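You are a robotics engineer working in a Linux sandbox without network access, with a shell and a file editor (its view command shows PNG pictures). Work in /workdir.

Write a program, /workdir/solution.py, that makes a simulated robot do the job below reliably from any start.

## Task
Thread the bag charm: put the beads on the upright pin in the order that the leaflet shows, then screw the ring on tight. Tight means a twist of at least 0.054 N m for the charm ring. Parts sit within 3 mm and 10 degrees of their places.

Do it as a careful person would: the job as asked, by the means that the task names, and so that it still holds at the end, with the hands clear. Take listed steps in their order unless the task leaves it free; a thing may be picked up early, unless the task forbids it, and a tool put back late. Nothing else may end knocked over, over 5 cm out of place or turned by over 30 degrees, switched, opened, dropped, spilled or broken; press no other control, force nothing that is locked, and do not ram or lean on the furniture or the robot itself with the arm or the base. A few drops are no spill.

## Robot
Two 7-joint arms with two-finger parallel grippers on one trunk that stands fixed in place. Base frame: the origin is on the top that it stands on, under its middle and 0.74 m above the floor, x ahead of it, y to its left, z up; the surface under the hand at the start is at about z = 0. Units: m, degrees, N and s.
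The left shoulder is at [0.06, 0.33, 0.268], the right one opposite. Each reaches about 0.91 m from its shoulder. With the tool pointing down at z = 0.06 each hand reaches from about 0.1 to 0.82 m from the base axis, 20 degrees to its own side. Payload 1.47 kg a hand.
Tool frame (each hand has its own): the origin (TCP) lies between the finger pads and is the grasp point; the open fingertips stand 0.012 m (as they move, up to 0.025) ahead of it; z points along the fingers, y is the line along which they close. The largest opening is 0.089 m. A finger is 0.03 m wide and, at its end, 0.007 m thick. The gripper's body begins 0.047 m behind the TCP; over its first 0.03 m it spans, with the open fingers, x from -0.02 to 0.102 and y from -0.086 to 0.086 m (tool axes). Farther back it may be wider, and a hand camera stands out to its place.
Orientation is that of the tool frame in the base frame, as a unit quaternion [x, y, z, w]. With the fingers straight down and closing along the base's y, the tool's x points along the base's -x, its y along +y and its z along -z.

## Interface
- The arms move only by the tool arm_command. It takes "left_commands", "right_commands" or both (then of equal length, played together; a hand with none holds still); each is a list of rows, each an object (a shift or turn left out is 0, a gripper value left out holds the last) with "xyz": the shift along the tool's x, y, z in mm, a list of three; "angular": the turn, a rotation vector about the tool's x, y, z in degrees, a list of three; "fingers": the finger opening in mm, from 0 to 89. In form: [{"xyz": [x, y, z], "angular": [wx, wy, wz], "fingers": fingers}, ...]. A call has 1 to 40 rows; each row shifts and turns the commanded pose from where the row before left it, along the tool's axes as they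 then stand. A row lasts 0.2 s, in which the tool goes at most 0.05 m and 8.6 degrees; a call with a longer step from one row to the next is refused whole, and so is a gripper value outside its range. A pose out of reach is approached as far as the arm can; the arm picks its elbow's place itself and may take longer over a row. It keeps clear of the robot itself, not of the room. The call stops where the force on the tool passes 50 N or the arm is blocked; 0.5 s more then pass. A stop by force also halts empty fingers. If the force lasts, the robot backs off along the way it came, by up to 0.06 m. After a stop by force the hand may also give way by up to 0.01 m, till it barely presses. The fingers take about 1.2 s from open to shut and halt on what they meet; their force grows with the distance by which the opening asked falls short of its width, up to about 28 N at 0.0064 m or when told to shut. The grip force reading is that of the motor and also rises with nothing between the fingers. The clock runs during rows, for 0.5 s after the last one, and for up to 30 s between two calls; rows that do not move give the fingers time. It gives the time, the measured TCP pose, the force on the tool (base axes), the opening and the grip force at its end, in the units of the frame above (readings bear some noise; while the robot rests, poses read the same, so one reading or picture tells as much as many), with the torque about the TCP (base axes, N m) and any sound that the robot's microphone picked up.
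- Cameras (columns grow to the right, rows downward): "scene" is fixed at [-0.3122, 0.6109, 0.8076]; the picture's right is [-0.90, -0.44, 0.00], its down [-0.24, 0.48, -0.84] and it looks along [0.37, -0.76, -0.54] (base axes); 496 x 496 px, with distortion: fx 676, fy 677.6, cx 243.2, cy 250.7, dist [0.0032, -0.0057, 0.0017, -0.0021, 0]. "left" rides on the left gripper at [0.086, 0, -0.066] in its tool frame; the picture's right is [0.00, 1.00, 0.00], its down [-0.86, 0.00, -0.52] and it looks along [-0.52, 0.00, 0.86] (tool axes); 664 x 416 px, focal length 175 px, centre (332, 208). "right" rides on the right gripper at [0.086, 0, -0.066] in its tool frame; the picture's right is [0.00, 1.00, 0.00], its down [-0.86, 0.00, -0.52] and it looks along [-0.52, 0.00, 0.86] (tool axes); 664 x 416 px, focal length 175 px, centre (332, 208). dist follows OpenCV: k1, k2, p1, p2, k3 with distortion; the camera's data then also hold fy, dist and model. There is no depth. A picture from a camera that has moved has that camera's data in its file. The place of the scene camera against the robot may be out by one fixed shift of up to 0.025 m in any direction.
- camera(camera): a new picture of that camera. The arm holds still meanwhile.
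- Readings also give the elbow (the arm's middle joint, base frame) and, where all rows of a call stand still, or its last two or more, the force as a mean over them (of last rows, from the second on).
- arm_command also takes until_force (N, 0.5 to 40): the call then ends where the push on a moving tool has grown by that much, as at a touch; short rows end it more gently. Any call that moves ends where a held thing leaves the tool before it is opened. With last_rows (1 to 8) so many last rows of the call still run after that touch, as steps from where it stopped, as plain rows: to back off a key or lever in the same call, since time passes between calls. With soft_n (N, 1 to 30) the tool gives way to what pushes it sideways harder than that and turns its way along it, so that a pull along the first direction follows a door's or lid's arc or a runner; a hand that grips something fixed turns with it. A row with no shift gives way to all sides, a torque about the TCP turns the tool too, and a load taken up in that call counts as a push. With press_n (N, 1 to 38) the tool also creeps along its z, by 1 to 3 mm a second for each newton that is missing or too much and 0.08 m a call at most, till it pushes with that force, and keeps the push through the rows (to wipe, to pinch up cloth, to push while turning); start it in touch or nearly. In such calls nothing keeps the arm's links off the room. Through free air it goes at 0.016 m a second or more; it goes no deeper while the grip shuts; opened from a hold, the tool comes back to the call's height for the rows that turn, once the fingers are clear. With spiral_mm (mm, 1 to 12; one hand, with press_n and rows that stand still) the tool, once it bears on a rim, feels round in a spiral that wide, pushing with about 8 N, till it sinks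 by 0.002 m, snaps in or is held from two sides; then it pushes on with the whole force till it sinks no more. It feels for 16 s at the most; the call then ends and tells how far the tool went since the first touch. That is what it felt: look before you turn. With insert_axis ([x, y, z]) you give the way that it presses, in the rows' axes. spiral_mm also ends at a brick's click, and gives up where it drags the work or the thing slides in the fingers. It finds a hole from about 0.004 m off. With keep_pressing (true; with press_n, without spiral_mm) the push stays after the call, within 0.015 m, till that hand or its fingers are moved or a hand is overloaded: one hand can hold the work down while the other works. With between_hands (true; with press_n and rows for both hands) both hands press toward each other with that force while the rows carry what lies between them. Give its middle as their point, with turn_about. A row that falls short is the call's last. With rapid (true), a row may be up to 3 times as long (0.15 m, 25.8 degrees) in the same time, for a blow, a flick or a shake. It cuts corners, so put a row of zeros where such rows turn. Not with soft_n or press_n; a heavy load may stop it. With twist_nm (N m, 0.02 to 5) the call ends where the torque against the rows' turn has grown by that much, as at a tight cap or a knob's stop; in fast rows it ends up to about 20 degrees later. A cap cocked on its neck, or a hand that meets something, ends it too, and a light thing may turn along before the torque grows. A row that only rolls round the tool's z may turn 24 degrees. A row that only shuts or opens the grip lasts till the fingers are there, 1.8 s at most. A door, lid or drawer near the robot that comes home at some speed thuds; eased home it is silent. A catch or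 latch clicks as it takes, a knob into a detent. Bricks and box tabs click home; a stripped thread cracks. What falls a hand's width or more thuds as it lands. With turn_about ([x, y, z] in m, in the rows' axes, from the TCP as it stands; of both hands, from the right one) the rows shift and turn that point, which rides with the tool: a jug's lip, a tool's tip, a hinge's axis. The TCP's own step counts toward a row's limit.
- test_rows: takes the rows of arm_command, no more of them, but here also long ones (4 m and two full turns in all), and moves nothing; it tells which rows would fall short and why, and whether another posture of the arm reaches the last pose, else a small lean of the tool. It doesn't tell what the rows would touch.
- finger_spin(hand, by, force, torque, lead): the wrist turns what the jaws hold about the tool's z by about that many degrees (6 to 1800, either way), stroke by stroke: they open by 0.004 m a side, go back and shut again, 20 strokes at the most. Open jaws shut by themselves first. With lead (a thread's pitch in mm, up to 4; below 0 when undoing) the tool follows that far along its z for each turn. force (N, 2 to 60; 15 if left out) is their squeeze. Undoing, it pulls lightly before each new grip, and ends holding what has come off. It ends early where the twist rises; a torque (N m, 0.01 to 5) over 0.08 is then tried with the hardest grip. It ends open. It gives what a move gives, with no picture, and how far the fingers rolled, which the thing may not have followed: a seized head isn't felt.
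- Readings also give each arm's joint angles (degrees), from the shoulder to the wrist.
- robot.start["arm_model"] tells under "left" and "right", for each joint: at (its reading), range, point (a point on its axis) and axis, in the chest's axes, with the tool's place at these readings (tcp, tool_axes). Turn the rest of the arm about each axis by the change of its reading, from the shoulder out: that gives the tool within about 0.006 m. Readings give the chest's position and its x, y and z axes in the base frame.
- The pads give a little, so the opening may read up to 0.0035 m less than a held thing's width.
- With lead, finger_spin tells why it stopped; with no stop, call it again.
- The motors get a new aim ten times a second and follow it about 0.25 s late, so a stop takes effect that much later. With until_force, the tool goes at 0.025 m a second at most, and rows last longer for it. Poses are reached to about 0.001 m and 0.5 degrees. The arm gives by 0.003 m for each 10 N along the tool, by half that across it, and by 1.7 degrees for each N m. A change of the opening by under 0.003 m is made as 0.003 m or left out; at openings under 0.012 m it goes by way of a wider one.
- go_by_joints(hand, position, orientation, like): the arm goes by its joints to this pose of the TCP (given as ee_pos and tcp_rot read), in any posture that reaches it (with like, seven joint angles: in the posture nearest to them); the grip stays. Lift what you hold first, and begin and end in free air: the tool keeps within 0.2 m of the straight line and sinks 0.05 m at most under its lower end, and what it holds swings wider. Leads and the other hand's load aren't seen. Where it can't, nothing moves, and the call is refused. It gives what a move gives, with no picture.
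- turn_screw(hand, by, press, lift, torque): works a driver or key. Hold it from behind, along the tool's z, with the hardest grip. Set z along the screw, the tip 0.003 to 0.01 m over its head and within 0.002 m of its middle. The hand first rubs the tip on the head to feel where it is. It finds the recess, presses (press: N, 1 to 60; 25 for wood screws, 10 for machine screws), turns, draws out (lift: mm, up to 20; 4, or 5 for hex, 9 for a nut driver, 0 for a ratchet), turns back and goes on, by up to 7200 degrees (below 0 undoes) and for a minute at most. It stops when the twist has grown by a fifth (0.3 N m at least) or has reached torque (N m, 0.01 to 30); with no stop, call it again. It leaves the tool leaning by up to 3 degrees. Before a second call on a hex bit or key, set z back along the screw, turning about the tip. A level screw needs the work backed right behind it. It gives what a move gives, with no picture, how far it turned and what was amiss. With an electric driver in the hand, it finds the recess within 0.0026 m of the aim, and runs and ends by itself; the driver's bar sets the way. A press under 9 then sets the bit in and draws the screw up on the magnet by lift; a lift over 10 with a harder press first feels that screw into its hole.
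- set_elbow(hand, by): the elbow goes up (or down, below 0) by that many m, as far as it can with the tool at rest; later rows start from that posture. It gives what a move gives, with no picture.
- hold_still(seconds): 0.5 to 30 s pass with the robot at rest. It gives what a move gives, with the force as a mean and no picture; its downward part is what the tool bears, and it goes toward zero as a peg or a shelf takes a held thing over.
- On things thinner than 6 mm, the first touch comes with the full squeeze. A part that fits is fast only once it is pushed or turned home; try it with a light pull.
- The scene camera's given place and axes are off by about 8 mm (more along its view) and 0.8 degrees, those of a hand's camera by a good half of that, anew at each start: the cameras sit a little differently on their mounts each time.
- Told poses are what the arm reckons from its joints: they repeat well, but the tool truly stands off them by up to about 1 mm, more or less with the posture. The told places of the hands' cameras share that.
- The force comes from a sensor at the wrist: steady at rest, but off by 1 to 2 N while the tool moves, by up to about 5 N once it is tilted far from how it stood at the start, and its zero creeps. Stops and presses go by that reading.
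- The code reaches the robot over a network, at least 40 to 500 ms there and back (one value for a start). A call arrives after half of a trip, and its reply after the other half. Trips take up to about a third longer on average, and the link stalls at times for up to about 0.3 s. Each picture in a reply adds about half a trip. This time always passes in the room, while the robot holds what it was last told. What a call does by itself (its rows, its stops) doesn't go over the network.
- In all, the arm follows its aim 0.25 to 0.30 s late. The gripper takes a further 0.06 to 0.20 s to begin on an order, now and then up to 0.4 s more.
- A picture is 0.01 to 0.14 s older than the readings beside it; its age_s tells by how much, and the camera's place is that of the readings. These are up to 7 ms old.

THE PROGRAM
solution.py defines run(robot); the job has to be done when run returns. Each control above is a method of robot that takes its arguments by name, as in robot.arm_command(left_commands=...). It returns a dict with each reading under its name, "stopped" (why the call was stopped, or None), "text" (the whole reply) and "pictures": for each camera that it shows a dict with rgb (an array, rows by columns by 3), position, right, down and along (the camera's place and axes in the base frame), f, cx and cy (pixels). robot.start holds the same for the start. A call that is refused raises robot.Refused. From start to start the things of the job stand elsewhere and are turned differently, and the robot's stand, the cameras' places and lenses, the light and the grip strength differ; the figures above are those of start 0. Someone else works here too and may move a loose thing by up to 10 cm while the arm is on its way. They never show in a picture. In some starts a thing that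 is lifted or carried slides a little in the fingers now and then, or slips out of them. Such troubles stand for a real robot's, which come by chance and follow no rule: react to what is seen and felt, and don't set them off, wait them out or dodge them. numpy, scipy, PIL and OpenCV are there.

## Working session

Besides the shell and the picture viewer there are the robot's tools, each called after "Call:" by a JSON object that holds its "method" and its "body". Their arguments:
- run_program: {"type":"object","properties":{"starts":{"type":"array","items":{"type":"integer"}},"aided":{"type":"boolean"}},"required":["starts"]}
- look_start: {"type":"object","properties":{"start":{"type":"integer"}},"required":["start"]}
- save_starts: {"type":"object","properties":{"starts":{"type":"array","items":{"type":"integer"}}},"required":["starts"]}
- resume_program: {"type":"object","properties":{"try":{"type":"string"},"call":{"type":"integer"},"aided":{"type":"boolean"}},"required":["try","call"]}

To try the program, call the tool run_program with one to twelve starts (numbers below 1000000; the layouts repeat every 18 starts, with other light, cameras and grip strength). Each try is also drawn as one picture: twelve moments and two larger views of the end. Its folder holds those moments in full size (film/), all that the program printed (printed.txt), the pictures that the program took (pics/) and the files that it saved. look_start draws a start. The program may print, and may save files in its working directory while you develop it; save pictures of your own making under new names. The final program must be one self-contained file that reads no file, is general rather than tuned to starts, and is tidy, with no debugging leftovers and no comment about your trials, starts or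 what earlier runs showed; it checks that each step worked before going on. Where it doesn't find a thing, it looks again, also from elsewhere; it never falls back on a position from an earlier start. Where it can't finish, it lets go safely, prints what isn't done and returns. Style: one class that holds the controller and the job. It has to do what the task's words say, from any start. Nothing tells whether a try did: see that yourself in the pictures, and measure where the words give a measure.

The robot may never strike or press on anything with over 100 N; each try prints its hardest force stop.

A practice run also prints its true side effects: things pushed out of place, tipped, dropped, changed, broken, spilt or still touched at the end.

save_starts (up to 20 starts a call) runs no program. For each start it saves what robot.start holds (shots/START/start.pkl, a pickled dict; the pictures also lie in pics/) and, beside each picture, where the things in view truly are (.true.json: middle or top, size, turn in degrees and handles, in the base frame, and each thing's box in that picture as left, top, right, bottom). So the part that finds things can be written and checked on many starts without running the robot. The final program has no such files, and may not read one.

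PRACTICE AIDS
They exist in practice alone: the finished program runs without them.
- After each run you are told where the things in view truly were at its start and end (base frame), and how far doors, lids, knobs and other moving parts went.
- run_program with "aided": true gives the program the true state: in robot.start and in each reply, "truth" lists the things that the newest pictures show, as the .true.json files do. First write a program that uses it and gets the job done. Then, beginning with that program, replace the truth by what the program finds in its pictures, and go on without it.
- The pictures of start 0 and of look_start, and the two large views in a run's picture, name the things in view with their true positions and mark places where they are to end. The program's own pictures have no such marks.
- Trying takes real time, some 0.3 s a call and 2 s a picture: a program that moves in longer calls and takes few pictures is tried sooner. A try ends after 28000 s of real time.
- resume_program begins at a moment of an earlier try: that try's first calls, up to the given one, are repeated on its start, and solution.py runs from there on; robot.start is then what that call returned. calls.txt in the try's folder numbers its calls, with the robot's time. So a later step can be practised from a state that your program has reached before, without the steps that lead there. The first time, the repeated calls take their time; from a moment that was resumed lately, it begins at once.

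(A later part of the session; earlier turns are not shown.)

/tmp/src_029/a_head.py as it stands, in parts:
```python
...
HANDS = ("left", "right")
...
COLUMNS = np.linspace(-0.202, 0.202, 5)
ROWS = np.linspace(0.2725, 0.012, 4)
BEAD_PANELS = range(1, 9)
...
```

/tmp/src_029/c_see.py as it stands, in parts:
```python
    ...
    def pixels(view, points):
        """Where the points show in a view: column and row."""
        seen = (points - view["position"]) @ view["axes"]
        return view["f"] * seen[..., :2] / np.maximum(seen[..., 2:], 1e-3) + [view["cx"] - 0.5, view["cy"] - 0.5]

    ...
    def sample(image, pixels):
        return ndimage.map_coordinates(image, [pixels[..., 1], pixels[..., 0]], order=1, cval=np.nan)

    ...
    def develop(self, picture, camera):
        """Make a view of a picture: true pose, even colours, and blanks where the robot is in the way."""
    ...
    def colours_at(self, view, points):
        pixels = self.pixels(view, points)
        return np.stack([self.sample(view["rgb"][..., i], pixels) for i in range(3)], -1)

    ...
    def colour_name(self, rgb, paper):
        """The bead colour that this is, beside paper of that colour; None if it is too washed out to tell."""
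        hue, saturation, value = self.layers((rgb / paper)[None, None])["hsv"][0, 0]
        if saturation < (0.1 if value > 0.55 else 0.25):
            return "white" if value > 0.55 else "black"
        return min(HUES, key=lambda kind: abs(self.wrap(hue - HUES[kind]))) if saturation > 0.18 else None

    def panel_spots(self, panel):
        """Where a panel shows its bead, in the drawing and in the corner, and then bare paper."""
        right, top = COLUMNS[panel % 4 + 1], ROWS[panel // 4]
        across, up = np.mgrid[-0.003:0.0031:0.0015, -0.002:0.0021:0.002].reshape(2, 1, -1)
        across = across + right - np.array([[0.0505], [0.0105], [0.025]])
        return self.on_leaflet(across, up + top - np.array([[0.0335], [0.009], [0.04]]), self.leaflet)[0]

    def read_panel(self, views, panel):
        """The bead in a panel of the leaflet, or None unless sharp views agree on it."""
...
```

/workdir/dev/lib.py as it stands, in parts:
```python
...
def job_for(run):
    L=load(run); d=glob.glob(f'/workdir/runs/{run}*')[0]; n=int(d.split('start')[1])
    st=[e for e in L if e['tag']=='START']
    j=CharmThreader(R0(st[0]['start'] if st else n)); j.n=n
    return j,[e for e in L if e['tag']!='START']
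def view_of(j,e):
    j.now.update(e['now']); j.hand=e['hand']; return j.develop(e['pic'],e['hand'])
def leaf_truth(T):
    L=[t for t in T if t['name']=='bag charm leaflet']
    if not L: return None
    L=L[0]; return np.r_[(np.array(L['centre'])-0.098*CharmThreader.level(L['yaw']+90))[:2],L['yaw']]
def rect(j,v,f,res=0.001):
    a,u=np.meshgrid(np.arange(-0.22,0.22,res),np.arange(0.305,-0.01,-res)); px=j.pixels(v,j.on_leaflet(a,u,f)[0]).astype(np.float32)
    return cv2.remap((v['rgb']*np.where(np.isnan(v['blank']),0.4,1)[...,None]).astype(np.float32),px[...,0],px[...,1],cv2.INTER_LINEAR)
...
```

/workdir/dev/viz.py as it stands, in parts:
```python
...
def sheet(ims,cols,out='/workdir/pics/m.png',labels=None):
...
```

```bash
cd /workdir; sed -n 1,300p src/d_job.py
```

```text
    # ------------------------------------------------------------------ looking round

    def staleness(self, place, reach):
        """How often a hand has already looked from about this place."""
        return sum(np.exp(-np.linalg.norm(place - other) / reach) for other in self.lookouts)

    def look_at(self, point, height=TRAVEL_Z):
        """Carry a camera to where it sees the point, from a new side each time; the view, or None."""
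        around = point + min(0.05, height / 4) * self.level(np.arange(0, 360, 45))
        routes = []
        for side in np.arange(0, 360, 20) + self.random.uniform(0, 20):
            toe = point * [1, 1, 0] - 0.13 * self.level(side) + height * UP
            hidden = 1 - self.in_sight(toe + 0.135 * UP, around).mean()
            averted = 1 - self.level(side) @ self.level(self.station[2] + 90)
            stale = self.staleness(toe, 0.05)
            routes += [{"poses": [self.stance(np.r_[toe[:2], z], side + turn) for z in (max(height, TRAVEL_Z), height)],
                        "cost": 3 * hidden + 0.4 * averted + 3 * stale + abs(turn) / 120}
                       for turn in ((0, 80, -80) if height < TRAVEL_Z else (0,))]
        route = self.go_to(HANDS, routes, OPENING)
        if route is None:
            return None
        self.move(route["poses"][1], step=0.01, until_force=5)
        self.lookouts.append(self.where())
        view = self.look()
        self.rise()
        return view

    def locate(self):
        """Find the station and its leaflet; gives the views that show them."""
        fresh = [self.develop(self.robot.start["pictures"][camera], camera) for camera in HANDS + ("scene",)]
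        first = fresh[:2]
        for self.hand in HANDS:
            self.rise(SURVEY_Z)
            self.fingers(OPENING)
        for lookout in ((0.25, -0.3, 0), (0.4, 0.3, 0), (0.35, 0, 0), (0.2, -0.6, 0), (0.2, 0.6, 0), (0.55, 0, 0)):
            self.station, quality = max(map(self.find_station, fresh), key=lambda found: found[1])
            close = []
            for _ in range(3 if quality > 0.35 else 0):
                close += filter(None, [self.look_at(self.pin * [1, 1, 0] + BLOCK_TOP * UP, SURVEY_Z)])
                if close:
                    self.station, quality = self.fit_station(close, [self.station, self.station + [0, 0, 180]], 0.015)
                    leaflet, clearness = self.find_leaflet(first + close)
                    if quality > 0.5 and clearness > 0.35:
                        self.leaflet = leaflet
                        return first + close
            fresh = [self.look_at(np.array(lookout), SURVEY_Z) or self.look()]
        raise RuntimeError("the pin and its leaflet were not found")

    def survey(self):
        """Look over the station and note the parts; gives the beads in the leaflet's order."""
        views = self.locate()
        mats = self.placed(np.array(MATS)[:, :3] * [1, 1, 0], self.station)[0]
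        views += filter(None, [self.look_at(mat + MAT_TOP * UP) for mat in mats])
        self.station, _ = self.fit_station(views[len(HANDS):], self.station, 0.003)
        self.leaflet, _ = self.fit_leaflet(views, self.leaflet)
        for view in views[len(HANDS):]:
            self.note_parts(view)
        order = []
        for panel in BEAD_PANELS:
            for _ in range(4):
                if self.read_panel(views, panel):
                    break
                spot = self.panel_spots(panel)[0, 0]
                views += filter(None, [self.look_at(spot, max(TRAVEL_Z, spot[2] + 0.03))])
            order.append(self.read_panel(views, panel))
        if None in order:
            raise RuntimeError("the leaflet could not be read")
        return order

    @staticmethod
    def new_part(seen):
        """A thing on the bare table counts as real only once two viewpoints have shown it at the same place."""
        return dict(seen, real=seen["at"][2] > MAT_TOP / 2, eyes=[], votes=dict.fromkeys(SIZE, 0.0),
                    tried=[], failures=0, missed=0, credit=1, leeway=0.0)

    def note_parts(self, view):
        """Bring the list of loose parts up to date with a view; gives those that it shows.

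        A black bead is easily missed on a mat, so it takes several views to strike one off.
        """
        shown, rest = [], self.parts
        for seen in self.find_parts(view, view["position"] + 0.06 * self.level(self.heading())):
            apart = [np.linalg.norm(part["at"] - seen["at"]) + 0.006 * (part["kind"] != seen["kind"]) for part in rest]
            part = rest.pop(np.argmin(apart)) if min(apart, default=1) < 0.016 else self.new_part(seen)
            part["votes"][seen["kind"]] += (seen["lead"] + 0.003) / seen["range"] ** 4
            part["kind"] = max(SIZE, key=part["votes"].get)
            moved = np.linalg.norm(part["at"] - seen["at"]) > 0.025 * seen["range"]
            part["eyes"] = [view["position"]] + part["eyes"] * (not moved)
            part["real"] |= np.ptp(part["eyes"], axis=0)[:2].max() > 0.06
            if part["tilt"] and not (moved or seen["sure"]):
                seen.update({key: part[key] for key in ("tilt", "yaw", "sure")})
            better = seen["range"] < part["range"] + 0.02 or part["tilt"] and seen["range"] < FAIR_RANGE
            if part["kind"] == seen["kind"] and (moved or better):
                part.update(seen)
            part["credit"] = min(part["credit"] + 1, 6) if part["kind"] == "black" else 1
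            shown.append(part)
        for part in rest:
            part["credit"] -= self.plain_to_see(view, part["at"])
        self.parts = shown + [part for part in rest if part["credit"] > 0]
        return shown

    def plain_to_see(self, view, place):
        """True if the view is near enough to a place, and free enough, to show a part there for sure."""
        offset = view["position"] - place
        return np.linalg.norm(offset) < min(0.4, 1.2 * offset[2]) and self.shows(view, place, 0.018)

    def search(self):
        """Look at the place nearest to the last loss, or to the pin, that the search has not seen yet."""
        if not self.unseen:
            x, y, dx, dy = BENCH
            grid = np.mgrid[x - dx:x + dx:0.03, y - dy:y + dy:0.03, MAT_TOP:MAT_TOP:1j].reshape(3, -1).T
            places, origin = self.placed(grid, self.station)[0], self.pin if self.lost_at is None else self.lost_at
            places = places[(self.leaflet_distance(places, self.leaflet) > 0)
                            & (self.post_distance(places, self.robot_posts())[1].min(1) > 0)]
            self.unseen = sorted(places, key=lambda place: np.linalg.norm(place - origin))
        place = self.unseen[0]
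        self.unseen = [other for other in self.unseen if np.linalg.norm(other - place) > 0.05]
        view = self.inspect(place)
        self.unseen = [other for other in self.unseen if not self.plain_to_see(view, other)]

    def inspect(self, place):
        """Look at a place from as near as is safe and note the parts; gives the view."""
        view = self.look_at(place, 0.11) or self.look_at(place) or self.look_at(place, SURVEY_Z) or self.look()
        self.note_parts(view)
        return view

    def count_miss(self, part, missed):
        """Strike a part off once it has been looked for in vain three times in a row."""
        part["missed"] = missed * (part["missed"] + 1)
        self.parts = [other for other in self.parts if other["missed"] < 3]

    def choose(self, kind):
        """A loose part of this kind, from left to right along the mats. Searches while too few are known."""
        for looks in itertools.count():
            parts = [part for part in self.parts if part["kind"] == kind and part["real"]]
            promising = sum(part["failures"] % 4 < 3 for part in parts)
            if promising >= self.needed.count(kind) or looks >= (4 if parts else 80):
                break
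            doubtful = [part for part in self.parts if part["kind"] == kind and not part["real"]]
            if doubtful and looks % 2:
                part = max(doubtful, key=lambda part: part["likeness"] + 0.05 * (part["sure"] - part["missed"]))
                self.inspect(part["at"])
                self.count_miss(part, not part["real"])
            else:
                self.search()
        if not parts:
            raise RuntimeError(f"no {kind} part is to be seen")
        return min(parts, key=lambda part: part["failures"] // 3 + (part["at"][2] < MAT_TOP / 2)
                   + part["at"] @ self.level(self.station[2]))

    def forget_doubtful(self):
        self.parts, self.unseen = [part for part in self.parts if part["real"]], []

    # ------------------------------------------------------------------ picking

    def pedestal_gap(self, pose, opening):
        """Distance from the fingers' edges to the nearer pedestal."""
        edges = np.meshgrid([-0.015, 0.015], np.outer([1, -1], opening / 2 + np.array([0, 0.007])),
                            self.finger_reach(opening) - np.arange(0, 0.04, 0.002))
        points = pose[0] + np.reshape(edges, (3, -1)).T @ pose[1].T
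        return self.post_distance(points, self.robot_posts()[:2])[0].min()

    def stud_gap(self, pose, opening, ground):
        """How far fingers that shut in this pose stay from the mats' pegs and edges."""
        rim = np.clip(2 * self.level(np.arange(0, 360, 2)), -1, 1)
        edges = [rim * [dx, dy, 0] + [x, y, MAT_TOP] for x, y, dx, dy in MATS if ground < MAT_TOP / 2]
        x, y, z = ((self.placed(np.vstack([PEGS, *edges]), self.station)[0] - pose[0]) @ pose[1]).T
        gaps = [abs(x) - 0.015, z - TOE[2], abs(y) - min(opening, 0.05) / 2 - 0.0075, 0.0065 - abs(y)]
        return np.max(gaps, 0).min() - 0.0025

    def movable(self, part):
        """True if the part may be set aside to make way for another."""
        return (part["real"] and part["kind"] in self.needed and part["failures"] < 5
                and all(part is not other for other in self.waiting))

    def ground_route(self, part, grip, least=OPENING):
        """The way down to a pose that has the fingers round a part on the ground, or None.

        The robot moves its fingers no nearer than 10 mm to a pedestal. Beside one, they come
        in wide and shut past it.
        """
        (place, tool), others = grip, [other for other in self.parts if other is not part]
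        widths = np.r_[np.arange(least, WIDEST - 0.003, 0.005), WIDEST]
        opening = next((width for width in widths if self.pedestal_gap(grip, width) > BODY_MARGIN), None)
        passing = opening and min(self.pedestal_gap(grip, width) for width in np.linspace(0.014, opening, 5))
        if not opening or passing < 0.0012:
            return None
        balls = np.vstack([self.hand_balls(width) for width in np.arange(opening, 0.012, -0.008)])
        centres, radii = place + balls[:, :3] @ tool.T, balls[:, 3]
        fixed = [self.stud_gap(grip, opening, part["at"][2]), passing - 0.002,
                 (self.box_distance(centres, BLOCK, BLOCK_TOP) - radii).min() - 0.002,
                 (self.leaflet_distance(centres, self.leaflet) - radii).min(),
                 (self.post_distance(centres, self.pin_posts())[0].min(1) - radii).min()]
        loose = [(self.post_distance(centres, self.part_posts(other))[0].min(1) - radii).min() for other in others]
        costs = 3 * np.logaddexp(0, -np.array(loose + fixed) / 0.0016)
        blocking = [i for i, other in enumerate(others) if loose[i] < 0 and self.movable(other)]
        costs[blocking] = DETOUR + costs[blocking] / 10
        hover = place - 0.06 * tool[:, 2]
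        return {"poses": [(hover + (TRAVEL_Z - 0.05) * UP, tool), (hover, tool), grip], "opening": opening,
                "in_the_way": [others[i] for i in blocking],
                "cost": costs.sum() + max(20 * (opening - OPENING), 200 * (OPENING - opening))}

    def setting_costs(self, kind, middle, axis):
        """For each of the leans, how badly a part with this middle and axis in the hand is set down upright."""
        up = np.column_stack([np.sin(np.radians(LEANS)), 0 * LEANS, -np.cos(np.radians(LEANS))])
        tilt = np.degrees(np.arccos(np.clip(up @ axis if kind == "ring" else abs(up @ axis), -1, 1)))
        fall = np.maximum(up @ (middle - TOE), up @ (middle - TOE * [-1, 1, 1])) - self.middle_height(kind)
        return (tilt / 15) ** 2 + (np.maximum(fall, 0) / 0.003) ** 2

    def pick_route(self, part, heading, lean, aside):
        """The best way to take a part at this heading and lean, more or less far ahead of the toe; or None.

        With the hand `aside` of the part, one finger sweeps it to the other.
        """
        kind, tilt, routes = part["kind"], part["tilt"], []
        period = 180 if kind == "ring" else 90 if kind in SQUARE or kind == "gold" and tilt else 1
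        askew = abs(self.wrap(heading - part["yaw"], period))
        axis = np.sin(np.radians(tilt)) * self.level(part["yaw"]) + np.cos(np.radians(tilt)) * UP
        side, slope = np.copysign(1, lean), np.tan(np.radians(max(abs(lean), 1)))
        aheads = np.linspace(0.0045 * (1 - slope) / (1 + slope), min(0.0055 / slope, 0.024), 6 * (askew <= 30))
        foot = part["at"] + aside * self.level(heading + 90)
        for ahead, least in itertools.product(aheads, [OPENING + 2 * abs(aside)] + [NARROW] * (aside == 0)):
            toe = foot - side * ahead * self.level(heading) + (TOE_LIFT - ahead * slope / 6) * UP
            place, tool = self.stance(toe, heading, lean, TOE * [side, 1, 1])
            route = self.ground_route(part, (place, tool), least)
            if route:
                route.update(heading=heading, lean=lean, aside=aside, ready=lean == LEAN and not (tilt or aside),
                             axis=axis @ tool, middle=(foot + self.middle_height(kind, tilt) * UP - place) @ tool)
                route["cost"] += (ahead * slope / 0.003) ** 2 + (askew / 14) ** 2 + abs(aside) / 0.005
                route["cost"] += self.staleness(route["poses"][1][0] + tool @ TOE, 0.015)
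                route["cost"] += 3 * sum(abs(self.wrap(heading - each)) < 12 for each in part["tried"])
                if not route["ready"]:
                    setting = self.setting_costs(kind, route["middle"], route["axis"]).min()
                    route["cost"] += DETOUR + min(3 * np.sqrt(setting), 8)
                routes.append(route)
        return min(routes, key=lambda route: route["cost"], default=None)

    def go_over(self, part):
        """Bring a hand over the part; gives the route down to it.

        Only a hard case is tried at every lean, and at last from aside and with leeway to brush things.
        """
        for leans, step, asides, leeway, limit in (([LEAN], 5, [0], 0, DETOUR), (LEANS, 10, [0], 0, 17),
                                                   (LEANS, 10, [0, -0.01, 0.01, -0.02, 0.02], 0.008, 45)):
            part["leeway"] = leeway
            routes = [self.pick_route(part, part["yaw"] + turn, lean, aside)
                      for lean in leans for turn in range(0, 360, step) for aside in asides]
            routes = [route for route in routes if route and route["cost"] < limit]
            route = self.go_to(self.threaders, routes, OPENING, part)
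            if route:
                return route
        return None

    def reach_down(self, route):
        """Bring the fingers down a route till they touch the ground; True unless they met something sooner."""
        _, hover, (place, tool) = route["poses"]
        self.move(hover, (place - 0.03 * tool[:, 2], tool), until_force=6)
        if not self.now["stopped"]:
            self.move((place, tool), step=0.003, until_force=4)
        if np.linalg.norm(self.pose()[0] - place) > 0.004:
            return False
        self.feel_down(0.014)
        return True

    def stand_by(self, part, route):
        """From touching the ground, bring the fingers to the route's grip; True if they got there."""
        place, tool = route["poses"][2]
        corners = np.array([(x, 0, self.finger_reach(self.reading("grip_width"))) for x in (-0.015, 0.015)])
        raised = min(self.where(corner)[2] for corner in corners) - part["at"][2]
        goal = place + (raised if abs(raised) < 0.002 else 0.0) * UP
        goal[2] = max(goal[2], self.pose()[0][2] + 0.0005)
        return self.settle(goal, tool, -tool[:, 2]) < 0.0015

    def back_out(self):
        """Take the hand up from the ground: off any peg, and out from under the pedestal if it is there."""
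        place, tool = self.pose()
        if self.pedestal_gap((place + 0.03 * UP, tool), 0.013) < 0.013:
            nearest = min(self.robot_posts()[:2, :2], key=lambda post: np.linalg.norm(post - place[:2]))
            outward = self.level(self.bearing(place[:2] - nearest))
            lift = 0.005 * UP + 0.001 * outward
            if self.pedestal_gap((place + lift, tool), self.reading("grip_width")) > 0.002:
                self.shift(lift, step=0.003)
            self.shift(0.003 * UP + 0.016 * outward, step=0.005)
        else:
            self.shift(0.03 * UP, step=0.005)
        self.shift(-0.04 * tool[:, 2], step=0.008)
        self.rise()

    def pick(self, part):
        """Take the part and lift it; True if it is in the hand."""
        for _ in range(5):
            if part["tilt"] and not part["sure"]:
                self.note_parts(self.look_at(part["at"] + MAP_LIFT * UP, part["at"][2] + 0.025) or self.look())
        planned = self.go_over(part)
        if planned is None:
            part["failures"] += 1
            self.inspect(part["at"])
            return False
        if planned["in_the_way"]:
```

```bash
cd /workdir; sed -n 300,600p src/d_job.py; cat src/z_run.py
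```

```text
        if planned["in_the_way"]:
            self.waiting.append(part)
            if self.pick(planned["in_the_way"][0]):
                self.put_down()
            return False
        kind, expected = part["kind"], part["at"]
        self.fingers(planned["opening"])
        self.move(planned["poses"][1], until_force=6)
        there = any(part is each for each in self.note_parts(self.look())) and part["kind"] == kind
        route = self.pick_route(part, planned["heading"], planned["lean"], planned["aside"])
        part["failures"] += 1
        self.count_miss(part, not there)
        if not (there and np.linalg.norm(part["at"] - expected) < 0.01 and route and not route["in_the_way"]
                and route["cost"] < planned["cost"] + part["failures"] ** 2):
            self.lookouts.append(self.where())
            self.rise()
            return False
        part.update(tried=part["tried"] + [route["heading"]], sure=False)
        self.fingers(route["opening"])
        if self.reach_down(route) and self.stand_by(part, route):
            self.fingers(0)
            width = SIZE[kind][int(kind == "gold" and abs(route["axis"][1]) > 0.8)]
            if self.grips(width, exactly=route["ready"]):
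                self.parts = [other for other in self.parts if other is not part]
                self.held = dict(route, kind=kind, width=width)
            else:
                self.fingers(route["opening"])
        self.back_out()
        return self.held is not None

    def free_spots(self):
        """The roomiest places on the mats, one on each half of either mat."""
        pegs = self.placed(PEGS, self.station)[0]
        posts = np.vstack([np.column_stack([pegs[:, :2], np.zeros((len(pegs), 3))]), self.robot_posts() + [0, 0, 0.035, 0, 0]]
                          + [self.part_posts(part) + [0, 0, 0.004, 0, 0] for part in self.parts])
        for x, y, dx, dy in MATS:
            for half in (1, -1):
                grid = np.mgrid[x - dx + 0.015:x + dx - 0.015:13j, y:y + half * (dy - 0.015):12j, MAT_TOP:MAT_TOP:1j]
                spots = self.placed(grid.reshape(3, -1).T, self.station)[0]
                yield spots[self.post_distance(spots, posts)[1].min(1).argmax()]

    def put_down(self):
        """Set the held part down on a mat, as upright as can be, where there is room to take it again."""
        kind, middle, routes = self.held["kind"], self.held["middle"], []
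        costs = self.setting_costs(kind, middle, self.held["axis"])
        for spot in self.free_spots():
            part = self.new_part({"kind": kind, "tilt": 0, "yaw": 0, "at": spot, "range": 1.0, "sure": False})
            for i, heading in itertools.product(np.argsort(costs)[:3], range(0, 360, 20)):
                route = self.ground_route(part, self.stance(spot + 0.009 * UP, heading, LEANS[i], middle))
                if route and not route["in_the_way"]:
                    routes.append(dict(route, cost=route["cost"] + costs[i], part=dict(part, yaw=heading)))
        for last in (False, False, True):
            route = self.go_to([self.hand], routes, OPENING)
            if route is None:
                self.feel_down(self.where()[2], step=0.003)
                break
            if self.reach_down(route) or last:
                self.parts.append(route["part"])
                break
            self.back_out()
            for other in routes:
                other["cost"] += 5 * (other["part"]["at"] is route["part"]["at"])
        self.release()
        self.back_out()

    # ------------------------------------------------------------------ threading

    def thread_routes(self, kind):
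        """Poses from which to sight the pin, and then over and down it, for each heading."""
        routes = []
        for turn in range(0, 360, 10):
            heading = self.station[2] + turn
            ahead, left = self.level(heading), self.level(heading + 90)
            spots = [(0.05, 0.035, TRAVEL_Z), (0.05, 0.035, 0.11), (0.05, -0.035, 0.11),
                     (0, 0, PIN_TOP + 0.025), (0, 0, min(self.stack_top + 0.012, PIN_TOP))]
            poses = [self.stance(self.pin * [1, 1, 0] - back * ahead + side * left + z * UP, heading)
                     for back, side, z in spots]
            if kind == "ring":
                poses.append(self.stance(self.pin, heading - FIRST_TURN))
            askew = abs(self.wrap(turn, 90)) if kind in SQUARE else 0
            routes.append({"poses": poses, "heading": heading, "cost": min(askew, 15) / 4})
        return routes

    @property
    def foot(self):
        """The middle of the held part's lower face, in the tool's axes."""
        return self.held["middle"] - self.middle_height(self.held["kind"]) * self.held["axis"]

    def sight(self, route):
        """Look at the pin from two sides and place the held part afresh; gives the pin's tip."""
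        aheads, likeness, lines = np.arange(-50, 61), 0.0, []
        for pose in route["poses"][1:3]:
            self.move(pose)
            view = self.look()
            likeness += self.held_likeness(view, aheads)
            lines.append(self.pin_offset(view))
        forward = self.level(route["heading"]) @ self.pose()[1]
        slides = STRIP_STEP * aheads - (self.held["middle"] - TOE) @ forward
        self.held["middle"] += slides[np.argmax(likeness * np.exp(-(slides / 0.012) ** 2))] * forward
        across, offsets, _ = zip(*lines)
        return self.pin + np.linalg.lstsq(across, offsets, rcond=None)[0]

    def caught(self):
        """Tug the held part forth and back; True if the pin holds it both ways."""
        start, ends = self.pose(), []
        for way in (1, -1):
            self.move((start[0] + way * 0.013 * self.level(self.heading()), start[1]), step=0.0007, until_force=2.5)
            if not self.now["stopped"]:
                return False
            ends.append(self.pose()[0])
        return self.move((np.mean(ends, 0), start[1]), step=0.001)

    def thread(self):
        """Put the held part over the pin's tip; True once it is on."""
        route = self.go_to([self.hand], self.thread_routes(self.held["kind"]), OPENING)
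        if route is None:
            return False
        tip, heading = self.sight(route), route["heading"]
        self.rise(PIN_TOP + 0.02)
        self.move(self.stance(tip + 0.015 * UP, heading, held=self.foot))
        for aim in np.vstack([tip, tip + 0.0017 * self.level(heading + np.array([0, 180, 60, 240, 120, 300]))]):
            self.settle(*self.stance(aim + 0.005 * UP, heading, held=self.foot), UP)
            self.feel_down(0.014)
            if self.where(self.foot)[2] < PIN_TOP - (0.002 if self.held["kind"] == "ring" else 0.005):
                if self.caught():
                    self.station[:2] += 0.4 * (aim - self.pin)[:2]
                    return True
                break
            self.shift(0.005 * UP)
        self.rise()
        return False

    def lower_bead(self):
        """Carry the bead down the pin, onto the stack."""
        self.feel_down(max(0.0, self.where(self.foot)[2] - self.stack_top - 0.005), step=0.004)
        self.feel_down(0.01)

    def meet_on_pin(self, kind):
        """Shut the fingers round the pin where a part of this kind comes to rest; True if it is there."""
        if np.linalg.norm((self.where() - self.pin)[:2]) > 0.02:
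            return False
        seat = PIN_TOP - 0.002 if kind == "ring" else self.stack_top + 0.002
        self.move(*[self.stance(np.r_[self.pin[:2], z], self.heading()) for z in (self.where()[2], seat)],
                  step=0.004, until_force=4)
        return self.fingers(0.008) > 0.011

    # ------------------------------------------------------------------ the ring

    def loop_stance(self, heading, lean, over=0.0):
        """The pose that grips the loop of the ring on the pin."""
        held = LOOP_GRIP - [0.009 * (lean == LEAN), 0, 0]
        return self.stance(self.pin * [1, 1, 0] + (LOOP_Z + over) * UP, heading, lean, held)

    def screw_routes(self, headings, sweep):
        """Strokes about the pin from these headings, with the hand as upright as there is room for."""
        turns = [(0, 0.05), (sweep, 0.05)] + [(turn, 0.0) for turn in np.linspace(sweep, 0, 4)]
        return [{"heading": heading, "lean": lean, "sweep": sweep, "cost": abs(lean) / 25,
                 "poses": [self.loop_stance(heading - turn, lean, over) for turn, over in turns]}
                for lean in (0, -10, -18, -26, LEAN) for heading in headings]

    def twist(self):
        """The torque on the hand about the pin."""
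        return (self.reading("torque") + np.cross(self.pose()[0] - self.pin, self.reading("contact_force")))[2]

    def turn_to(self, heading, lean, step, **options):
        """Turn the hand about the pin, by `step` degrees a row."""
        turn = self.wrap(heading - self.heading())
        headings = heading - np.linspace(turn, 0, 2 + int(abs(turn) / step))[1:]
        return self.move(*[self.loop_stance(each, lean) for each in headings], **options)

    def turn_by(self, turn, **options):
        """Turn the hand, as it stands, clockwise about the pin."""
        place, tool = self.pose()
        spins = Rotation.from_rotvec(np.outer(np.linspace(0, -turn, 3 + int(turn / 2))[1:], UP), degrees=True)
        return self.move(*[(self.pin + spin @ (place - self.pin), spin @ tool) for spin in spins.as_matrix()], **options)

    def start_ring(self):
        """Start the ring on its thread and pinch its loop, which turns that to the hand's heading; True if it stands."""
        self.held = None
        self.turn_by(FIRST_TURN, until_force=8)
        self.release()
        self.shift(0.012 * UP, step=0.003)
        width = self.fingers(0)
        self.fingers(OPENING)
        return 0.002 < width < 0.008

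    def stroke(self, route, enough):
        """Grip the loop, turn it to the route's end or till it resists with `enough`, and let go.

        Gives the heading of the loop's plane, and the twist that it bore at rest.
        """
        free = self.twist()
        if self.fingers(0) < LOOP_WIRE / 2:
            raise RuntimeError("the ring does not stand on the pin")
        self.turn_to(route["heading"] - route["sweep"], route["lean"], route["sweep"] / 36, twist_nm=enough + 0.025)
        for _ in range(4 if self.now["stopped"] else 0):
            if self.twist() - free < enough + 0.015:
                self.turn_by(0.8)
        edgewise = np.clip((self.reading("grip_width") - LOOP_WIRE) / (LOOP_WIDTH - LOOP_WIRE), 0, 1)
        yaw, twist = self.heading() - np.degrees(np.arcsin(edgewise)), self.twist()
        self.fingers(LOOP_OPENING)
        return yaw, twist - self.twist()

    def screw(self, yaw):
        """Screw the ring down by quarter turns, gripping its loop by the faces and the edges in turn.

        Only the faces bear the last, hard part. `yaw` is the heading of the loop's plane.
        """
        route, snug = None, False
        for _ in range(60):
            turn = route and (route["heading"] - yaw + 8) % 90 - 8
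            if route is None or turn > route["sweep"] - 5:
                self.rise(PIN_TOP + 0.06)
                routes = self.screw_routes((yaw, yaw + 180), 30) if snug else self.screw_routes(range(0, 360, 15), 90)
                route = self.go_to(HANDS, routes, LOOP_OPENING)
                if route is None:
                    raise RuntimeError("there is no room to turn the ring")
                turn = (route["heading"] - yaw + 8) % 90 - 8
                self.move(self.loop_stance(route["heading"] - turn, route["lean"], 0.05))
                self.move(self.loop_stance(route["heading"] - turn, route["lean"]), step=0.005, until_force=5)
            self.turn_to(route["heading"] - turn, route["lean"], 5.5)
            yaw, twist = self.stroke(route, TIGHT if snug else SNUG)
            if twist > TIGHT:
                return twist
            if snug != (twist > SNUG):
                route, snug = None, not snug
        raise RuntimeError("the ring does not get tight")

    # ------------------------------------------------------------------ the job

    def deliver(self, kind):
        """Try once to bring a part of this kind onto the pin; True if the fingers are shut on it there."""
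        self.waiting = []
        try:
            if not self.pick(self.choose(kind)):
                return False
            if not (self.held["ready"] and (self.thread() or self.thread())):
                self.put_down()
                return False
            if kind == "ring":
                return True
            self.lower_bead()
        except InterruptedError:
            pass
        self.release()
        if self.meet_on_pin(kind):
            return True
        self.note_loss()
        return False

    def note_loss(self):
        """Take the empty hand away, and have the next search start from where it was."""
        self.lost_at = self.where()
        self.forget_doubtful()
        self.release()
        self.back_out()

    def put_on(self, kind):
        """Put a part of this kind on the pin, and leave the open hand just over it."""
        self.forget_doubtful()
        for _ in range(40):
            if not self.deliver(kind):
                continue
            if kind != "ring":
                self.release()
                self.shift(0.01 * UP, step=0.004)
                self.stack_top += SIZE[kind][1]
                return
            if self.start_ring():
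                return
            self.note_loss()
        raise RuntimeError(f"the {kind} part could not be put on the pin")

    def work(self):
        self.needed = self.survey() + ["ring"]
        self.threaders = [hand for hand in HANDS if self.plans(hand, self.thread_routes("white"), OPENING)]
        while self.needed:
            self.put_on(self.needed[0])
            self.needed.pop(0)
            self.rise()
        twist = self.screw(self.heading())
        self.rise(PIN_TOP + 0.11)
        print(f"Done: the beads are on the pin, and the ring bore a twist of {twist:.2f} N m.")

    def give_up(self, reason):
        """Say what is left to do, let go of what is held, and take the hand clear."""
        undone = "the whole job" if self.stack_top == COLLAR_TOP else ", ".join(self.needed + ["tightening the ring"])
        print(f"Not done: {undone}. Reason: {reason}.")
        with contextlib.suppress(InterruptedError, self.robot.Refused):
            if self.held:
                self.rise()
                self.put_down()
        with contextlib.suppress(self.robot.Refused):
            self.release()
            self.rise(PIN_TOP + 0.11)


def run(robot):
    job = CharmThreader(robot)
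    try:
        job.work()
    except (RuntimeError, robot.Refused) as reason:
        job.give_up(reason)
```

```bash
cd /workdir; cat dev/lib.py; cat dev/spy.py; sed -n 60,120p runs/029_start25/trace.txt | grep -v plans
```

```text
import sys,json,time; sys.path.insert(0,'/workdir/dev')
from viz import *
np.set_printoptions(suppress=True,precision=3,linewidth=200)
exec(compile(''.join(open(f).read() for f in sorted(glob.glob('/workdir/src/[a-z]_*.py'))),'core','exec'))
class R0:
    def __init__(s,n): s.start=pickle.load(open(f'/workdir/shots/{n}/start.pkl','rb')) if isinstance(n,int) else n
def truth0(n):
    th={}
    for c in ['scene','left','right']:
        for t in json.load(open(f'/workdir/shots/{n}/pics/000_{c}.true.json'))['things']:
            if 'centre' in t: th[(t['name'],tuple(t['centre']))]=t
    return list(th.values())
def station0(n): return np.array([0.504,0.33,45] if n%18 in(1,13) else [0.176,-0.29,-90])
def job_for(run):
    L=load(run); d=glob.glob(f'/workdir/runs/{run}*')[0]; n=int(d.split('start')[1])
    st=[e for e in L if e['tag']=='START']
    j=CharmThreader(R0(st[0]['start'] if st else n)); j.n=n
    return j,[e for e in L if e['tag']!='START']
def view_of(j,e):
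    j.now.update(e['now']); j.hand=e['hand']; return j.develop(e['pic'],e['hand'])
def leaf_truth(T):
    L=[t for t in T if t['name']=='bag charm leaflet']
    if not L: return None
    L=L[0]; return np.r_[(np.array(L['centre'])-0.098*CharmThreader.level(L['yaw']+90))[:2],L['yaw']]
def rect(j,v,f,res=0.001):
    a,u=np.meshgrid(np.arange(-0.22,0.22,res),np.arange(0.305,-0.01,-res)); px=j.pixels(v,j.on_leaflet(a,u,f)[0]).astype(np.float32)
    return cv2.remap((v['rgb']*np.where(np.isnan(v['blank']),0.4,1)[...,None]).astype(np.float32),px[...,0],px[...,1],cv2.INTER_LINEAR)
def tparts(T):
    out=[]
    for t in T:
        if 'bead' in t['name'] or t['name']=='charm ring':
            k='ring' if 'ring' in t['name'] else t['name'].split()[0]
            out.append(dict(kind=k,at=np.array(t['centre']),yaw=t.get('yaw',0),tilt=t.get('tilt',0)))
    return out

import pickle, time, traceback
np.set_printoptions(suppress=True, linewidth=200, precision=4)
class Spy:
    def __init__(s, robot): s._r=robot; s.start=robot.start; s.Refused=robot.Refused; s.out=open('trace.txt','w')
    def __getattr__(s, name):
        f=getattr(s._r,name)
        def call(**k):
            try: r=f(**k)
            except s.Refused as e:
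                print('  REFUSED',name,e,file=s.out); raise
            if name!='camera' and name!='test_rows':
                h=k.get('hand') or ('left' if 'left_commands' in k else 'right' if 'right_commands' in k else s.h); s.h=h
                ex=[l[:400] for l in r['text'].split('\n') if not l.startswith(('left_','right_','time','chest','left joints','right joints','stops so far','head pan'))]
                rows=k.get(h+'_commands',[])
                print('  %s %s n%d %s t%.0f'%(name[:3],h[0],len(rows),{a:b for a,b in k.items() if a in('until_force','twist_nm')} or rows[0].get('fingers','') if rows else '',r['time']),r[h+'_ee_pos'],'F',r[h+'_contact_force'],'Tz',r[h+'_torque'][2],'w',r[h+'_grip_width'],np.round(r[h+'_joint angles']).astype(int),ex or '',file=s.out,flush=True)
            return r
        return call
class Logged(CharmThreader):
    log=[]; tag='survey'; T=[]
    def say(s,*a): print(*a,file=s.robot.out,flush=True)
    def look(s):
        import sys
        r=s.robot.camera(camera=s.hand); s.T=r.get('truth',[]); tag=sys._getframe(1).f_code.co_name+' '+s.tag
        s.log.append(dict(tag=tag,hand=s.hand,pic=dict(r['pictures'][s.hand],rgb=cv2.imencode('.jpg',r['pictures'][s.hand]['rgb'],[1,97,cv2.IMWRITE_JPEG_SAMPLING_FACTOR,cv2.IMWRITE_JPEG_SAMPLING_FACTOR_444])[1]),truth=s.T,stack=s.stack_top,station=s.station,leaflet=s.leaflet,now={k:v for k,v in s.now.items() if k not in('pictures','truth','arm_model')}))
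        s.say(' LOOK',len(s.log)-2,tag)
        return s.develop(r['pictures'][s.hand],s.hand)
    def show(s,*names):
        for t in s.T:
            if any(t['name'].startswith(n) for n in names) and 'gift' not in t['name']: s.say('   T',t['name'],t['centre'],t.get('yaw'),t.get('tilt'))
    def go_to(s,*a,**k):
        t=time.time(); r=super().go_to(*a,**k); s.say('GO',s.hand,r and {k:round(float(v),3) for k,v in r.items() if np.isscalar(v)},'%.1fs'%(time.time()-t)); return r
    def plans(s,hand,*a,**k):
        r=super().plans(hand,*a,**k); s.say(' plans',hand,[(float(round(p['cost'],2)),np.round(p['way'][-1]).astype(int).tolist(),len(p['way'])) for p in r[:1]]); return r
    def settle(s,*a): s.taps=getattr(s,'taps',0)+1; return super().settle(*a)
    def name(s): return 'charm ring' if s.tag=='ring' else s.tag+' '
    def sight(s,route):
        f=s.foot.copy(); tip=super().sight(route); s.say('SIGHT',(tip-s.pin)*1000,(s.foot-f)*1000,s.where(s.foot)); s.show(s.name(),'charm pin')
        d=(s.foot-f)[0]*1414
        if abs(d)>2: print('[slid %.1f]'%d,end=' ')
        return tip
    def take_in(s,r):
        try: return super().take_in(r)
        except InterruptedError:
            import sys; f=[x.name for x in traceback.extract_stack() if x.name in('pick','put_down','thread','sight','caught','lower_bead','swing')]
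            print('[SLIP %s %s w%.1f]'%(s.held['kind'],'/'.join(dict.fromkeys(f)),s.reading('grip_width')*1e3),end=' '); s.say('SLIP'); raise
    def thread(s):
        s.taps=0; r=super().thread(); print(s.tag,s.hand[0],s.taps,'' if r else 'FAIL w%.1f'%(s.reading('grip_width')*1000),end='; '); return r
    def meet_on_pin(s,k):
        r=super().meet_on_pin(k); s.say('MEET',r); return r
    def choose(s,kind):
        s.say('==',kind); s.tag=kind; n=len(s.log); p=super().choose(kind); s.say(' CHOSE',p['at'],p['tilt'],p['yaw'],{k:round(float(v),1) for k,v in p['votes'].items() if v})
        if len(s.log)>n: print('[search %s %d]'%(kind,len(s.log)-n),end=' ')
        return p
    def note_parts(s,v):
        r=super().note_parts(v); s.say('  parts',' '.join(p['kind'][:3]+('' if any(p is q for q in r) else '?')+('/%d:%d'%(p['tilt'],p['yaw']) if p['tilt'] else '') for p in s.parts)); s.show(s.name()); return r
    def tt(s,part):
        T=[t for t in s.T if ('bead' in t['name'] or 'charm ring' in t['name']) and np.linalg.norm((t['centre']-part['at'])[:2])<0.02]
        return '%d'%min(T,key=lambda t:np.linalg.norm((t['centre']-part['at'])[:2])).get('tilt',0) if T else '?'
    def pick(s,part,**k):
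        n=len(part['tried']); m=len(s.log); a=part['at']; r=super().pick(part,**k); t='t%d/%s'%(part['tilt'],s.tt(part))+(' x%d'%(len(s.log)-m-1) if len(s.log)>m+1 else '')
        if not r: print('[no %s%s m%.0f %s]'%(part['kind'],' TRIED' if len(part['tried'])>n else '',1000*np.linalg.norm(part['at']-a),t),end=' ')
        elif not s.held['ready'] or s.waiting: print('[move %s l%d %s]'%(part['kind'],s.held['lean'],t),end=' ')
        return r
    def stroke(s,r,e):
        y,t=super().stroke(r,e); s.say('STROKE',round(y),round(t,3)); s.strokes=getattr(s,'strokes',0)+1
        if t>SNUG: print('s%d:%.2f'%(s.strokes,t),end=' ')
        return y,t
    def survey(s):
        o=super().survey(); print(len(s.log)-1,'looks',o==['gold','teal','white','pink','purple','white','red','gold'] or o,len(s.parts),'parts'); return o
Job=Logged
def run(robot):
    j=Job(Spy(robot)); j.log.append(dict(tag='START',start=dict(robot.start))); t=time.time()
    try: j.work(); print('DONE',j.now['time'],'wall %.0f cpu %.0f'%(time.time()-t,time.process_time()))
    except Exception: print(traceback.format_exc()[-220:])
    j.tag='end'; j.held=None; j.look(); j.show('charm ring')
    pickle.dump(j.log,open('log.pkl','wb'))
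  go_ r n0  t63 [0.3057, -0.1422, 0.2817] F [-0.6, 0.5, 0.5] Tz 0.02 w 0.0265 [ 18 -21  -5 134  31  89 -75] 
  go_ r n0  t64 [0.3098, -0.1807, 0.2177] F [-0.6, 0.2, 0.6] Tz -0.04 w 0.0265 [   7  -31   -7  154   42   74 -122] 
GO right {'cost': 2.492} 8.4s
  arm r n1 {'until_force': 5} t65 [0.3104, -0.1795, 0.218] F [-0.8, 0.0, 0.4] Tz -0.07 w 0.0265 [   7  -31   -7  154   42   74 -122] 
 LOOK 6 look_at survey
  go_ r n0  t68 [0.4048, -0.2404, 0.4694] F [-0.2, 0.5, 0.3] Tz -0.04 w 0.0265 [ 13 -27 -20 113  36  92 -89] 
  go_ r n0  t69 [0.4767, -0.3361, 0.3562] F [-0.6, 0.1, 0.6] Tz -0.09 w 0.0265 [ 15 -23 -32 127  35  69 -92] 
  go_ l n0  t71 [0.3481, 0.0651, 0.2164] F [-2.8, -2.2, -2.5] Tz 0.14 w 0.026 [  19   -8    0  135   46   73 -125] 
GO left {'cost': 4.409} 4.8s
  arm l n1 {'until_force': 5} t72 [0.3499, 0.07, 0.219] F [-2.9, -2.4, -2.5] Tz 0.13 w 0.026 [  19   -8    0  135   46   73 -125] 
 LOOK 7 look_at survey
 LOOK 8 run end
   T charm ring [0.199, -0.381, 0.022] -79.0 0
```

View /workdir/runs/029_start25/pics/011_right.png

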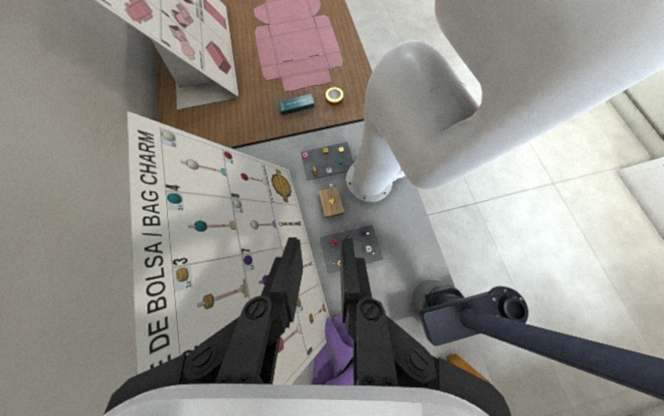

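```bash
cd /workdir; export OMP_NUM_THREADS=1 OPENBLAS_NUM_THREADS=1; cat > dev/leafdbg.py <<'E'
from lib import *
run=sys.argv[1]
j,L=job_for(run)
first=[j.develop(j.robot.start['pictures'][c],c) for c in HANDS]
S=[e for e in L if 'survey' in e['tag']]
views=first+[view_of(j,e) for e in S]
j.station=L[-1]['station']; j.leaflet=L[-1]['leaflet']
print(j.leaflet,[leaf_truth(e['truth']) for e in S][:1])
for panel in BEAD_PANELS:
    (*spots,paper)=j.panel_spots(panel); out=[]
    for k,view in enumerate(views):
        for spot in spots:
            px=j.pixels(view,np.vstack([spot,paper]))
            if np.isfinite(j.sample(view['blank'],px)).all():
                a,b=np.median(j.colours_at(view,np.array([spot,paper])),axis=1)
                out.append('%d:%s %.2f'%(k,j.colour_name(a,b),np.linalg.eigvalsh(np.cov(px[:len(spot)].T))[0]))
    print(panel,j.read_panel(views,panel),out)
ims=[]
for v in views:
    im=np.clip(rect(j,v,j.leaflet),0,255).astype(np.uint8).copy()
    for panel in BEAD_PANELS:
        right, top = COLUMNS[panel % 4 + 1], ROWS[panel // 4]
        for a,u in ((0.0505,0.0335),(0.0105,0.009),(0.025,0.04)):
            cv2.circle(im,(int((right-a+0.22)*1000),int((0.305-top+u)*1000)),3,(0,255,0),1)
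    ims.append(im)
sheet(ims[2:],4)
E
cd dev; python leafdbg.py 029_start25; grep -n "def sheet" -A8 viz.py
```

```text
[  0.255  -0.204 273.804] [array([  0.253,  -0.205, -86.   ])]
1 gold ['0:gold 1.31', '0:gold 1.55', '1:white 0.85', '1:white 0.97', '2:gold 2.90', '3:gold 7.62', '5:gold 1.03', '5:gold 1.17', '6:gold 0.82', '9:gold 0.52', '9:gold 0.56']
2 teal ['0:teal 1.09', '0:teal 1.24', '1:white 0.92', '1:white 1.06', '2:teal 1.81', '2:teal 1.97', '3:teal 3.40', '5:teal 0.55', '5:teal 0.58']
3 white ['0:white 0.88', '0:white 0.97', '2:white 1.08', '2:white 1.12', '4:white 11.90']
4 pink ['0:pink 0.64', '0:pink 0.78', '1:white 0.63', '3:pink 5.23', '5:pink 0.40', '5:pink 0.51', '6:pink 0.42', '6:pink 0.49', '7:pink 1.18', '7:pink 1.32', '8:pink 0.54', '8:pink 1.02', '9:pink 0.23', '9:pink 0.28']
5 purple ['0:purple 0.60', '0:purple 0.71', '1:white 0.60', '1:white 0.68', '2:purple 0.72', '2:purple 0.92', '3:purple 2.28', '3:purple 2.40', '5:purple 0.30', '5:purple 0.35', '6:purple 0.24', '6:purple 0.26', '7:None 0.68', '7:purple 0.71', '9:black 0.14', '9:purple 0.15']
6 white ['0:white 0.53', '0:white 0.61', '1:white 0.65', '1:white 0.74', '2:white 0.61', '2:white 0.72', '3:white 1.18', '3:white 1.21', '5:white 0.20', '5:white 0.22', '6:white 0.14', '6:white 0.14', '7:white 0.40', '9:white 0.08', '9:white 0.08']
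7 red ['0:red 0.46', '0:red 0.50', '2:None 0.45', '2:red 0.49', '3:red 0.65', '3:red 0.66', '4:red 3.56', '4:red 3.84', '5:red 0.13', '5:red 0.14', '9:None 0.05']
8 None ['0:gold 0.33', '0:gold 0.39', '1:white 0.40', '1:white 0.45', '3:gold 0.88', '3:gold 1.16', '6:gold 0.12', '6:gold 0.15', '7:None 0.39', '7:white 0.45', '8:gold 0.16', '8:gold 0.25', '9:None 0.06', '9:None 0.08']
13:def sheet(ims,cols,out='/workdir/pics/m.png',labels=None):
14-    h=max(i.shape[0] for i in ims); w=max(i.shape[1] for i in ims); rows=-(-len(ims)//cols); M=np.zeros((rows*h,cols*w,3),np.uint8)
15-    for k,i in enumerate(ims):
16-        i=np.clip(i,0,255).astype(np.uint8)
17-        if i.ndim==2: i=np.dstack([i]*3)
18-        i=np.ascontiguousarray(i)
19-        if labels: cv2.putText(i,str(labels[k]),(2,11),0,0.4,(255,255,0),1)
20-        M[k//cols*h:k//cols*h+i.shape[0],k%cols*w:k%cols*w+i.shape[1]]=i
21-    cv2.imwrite(out,M[...,::-1])
```

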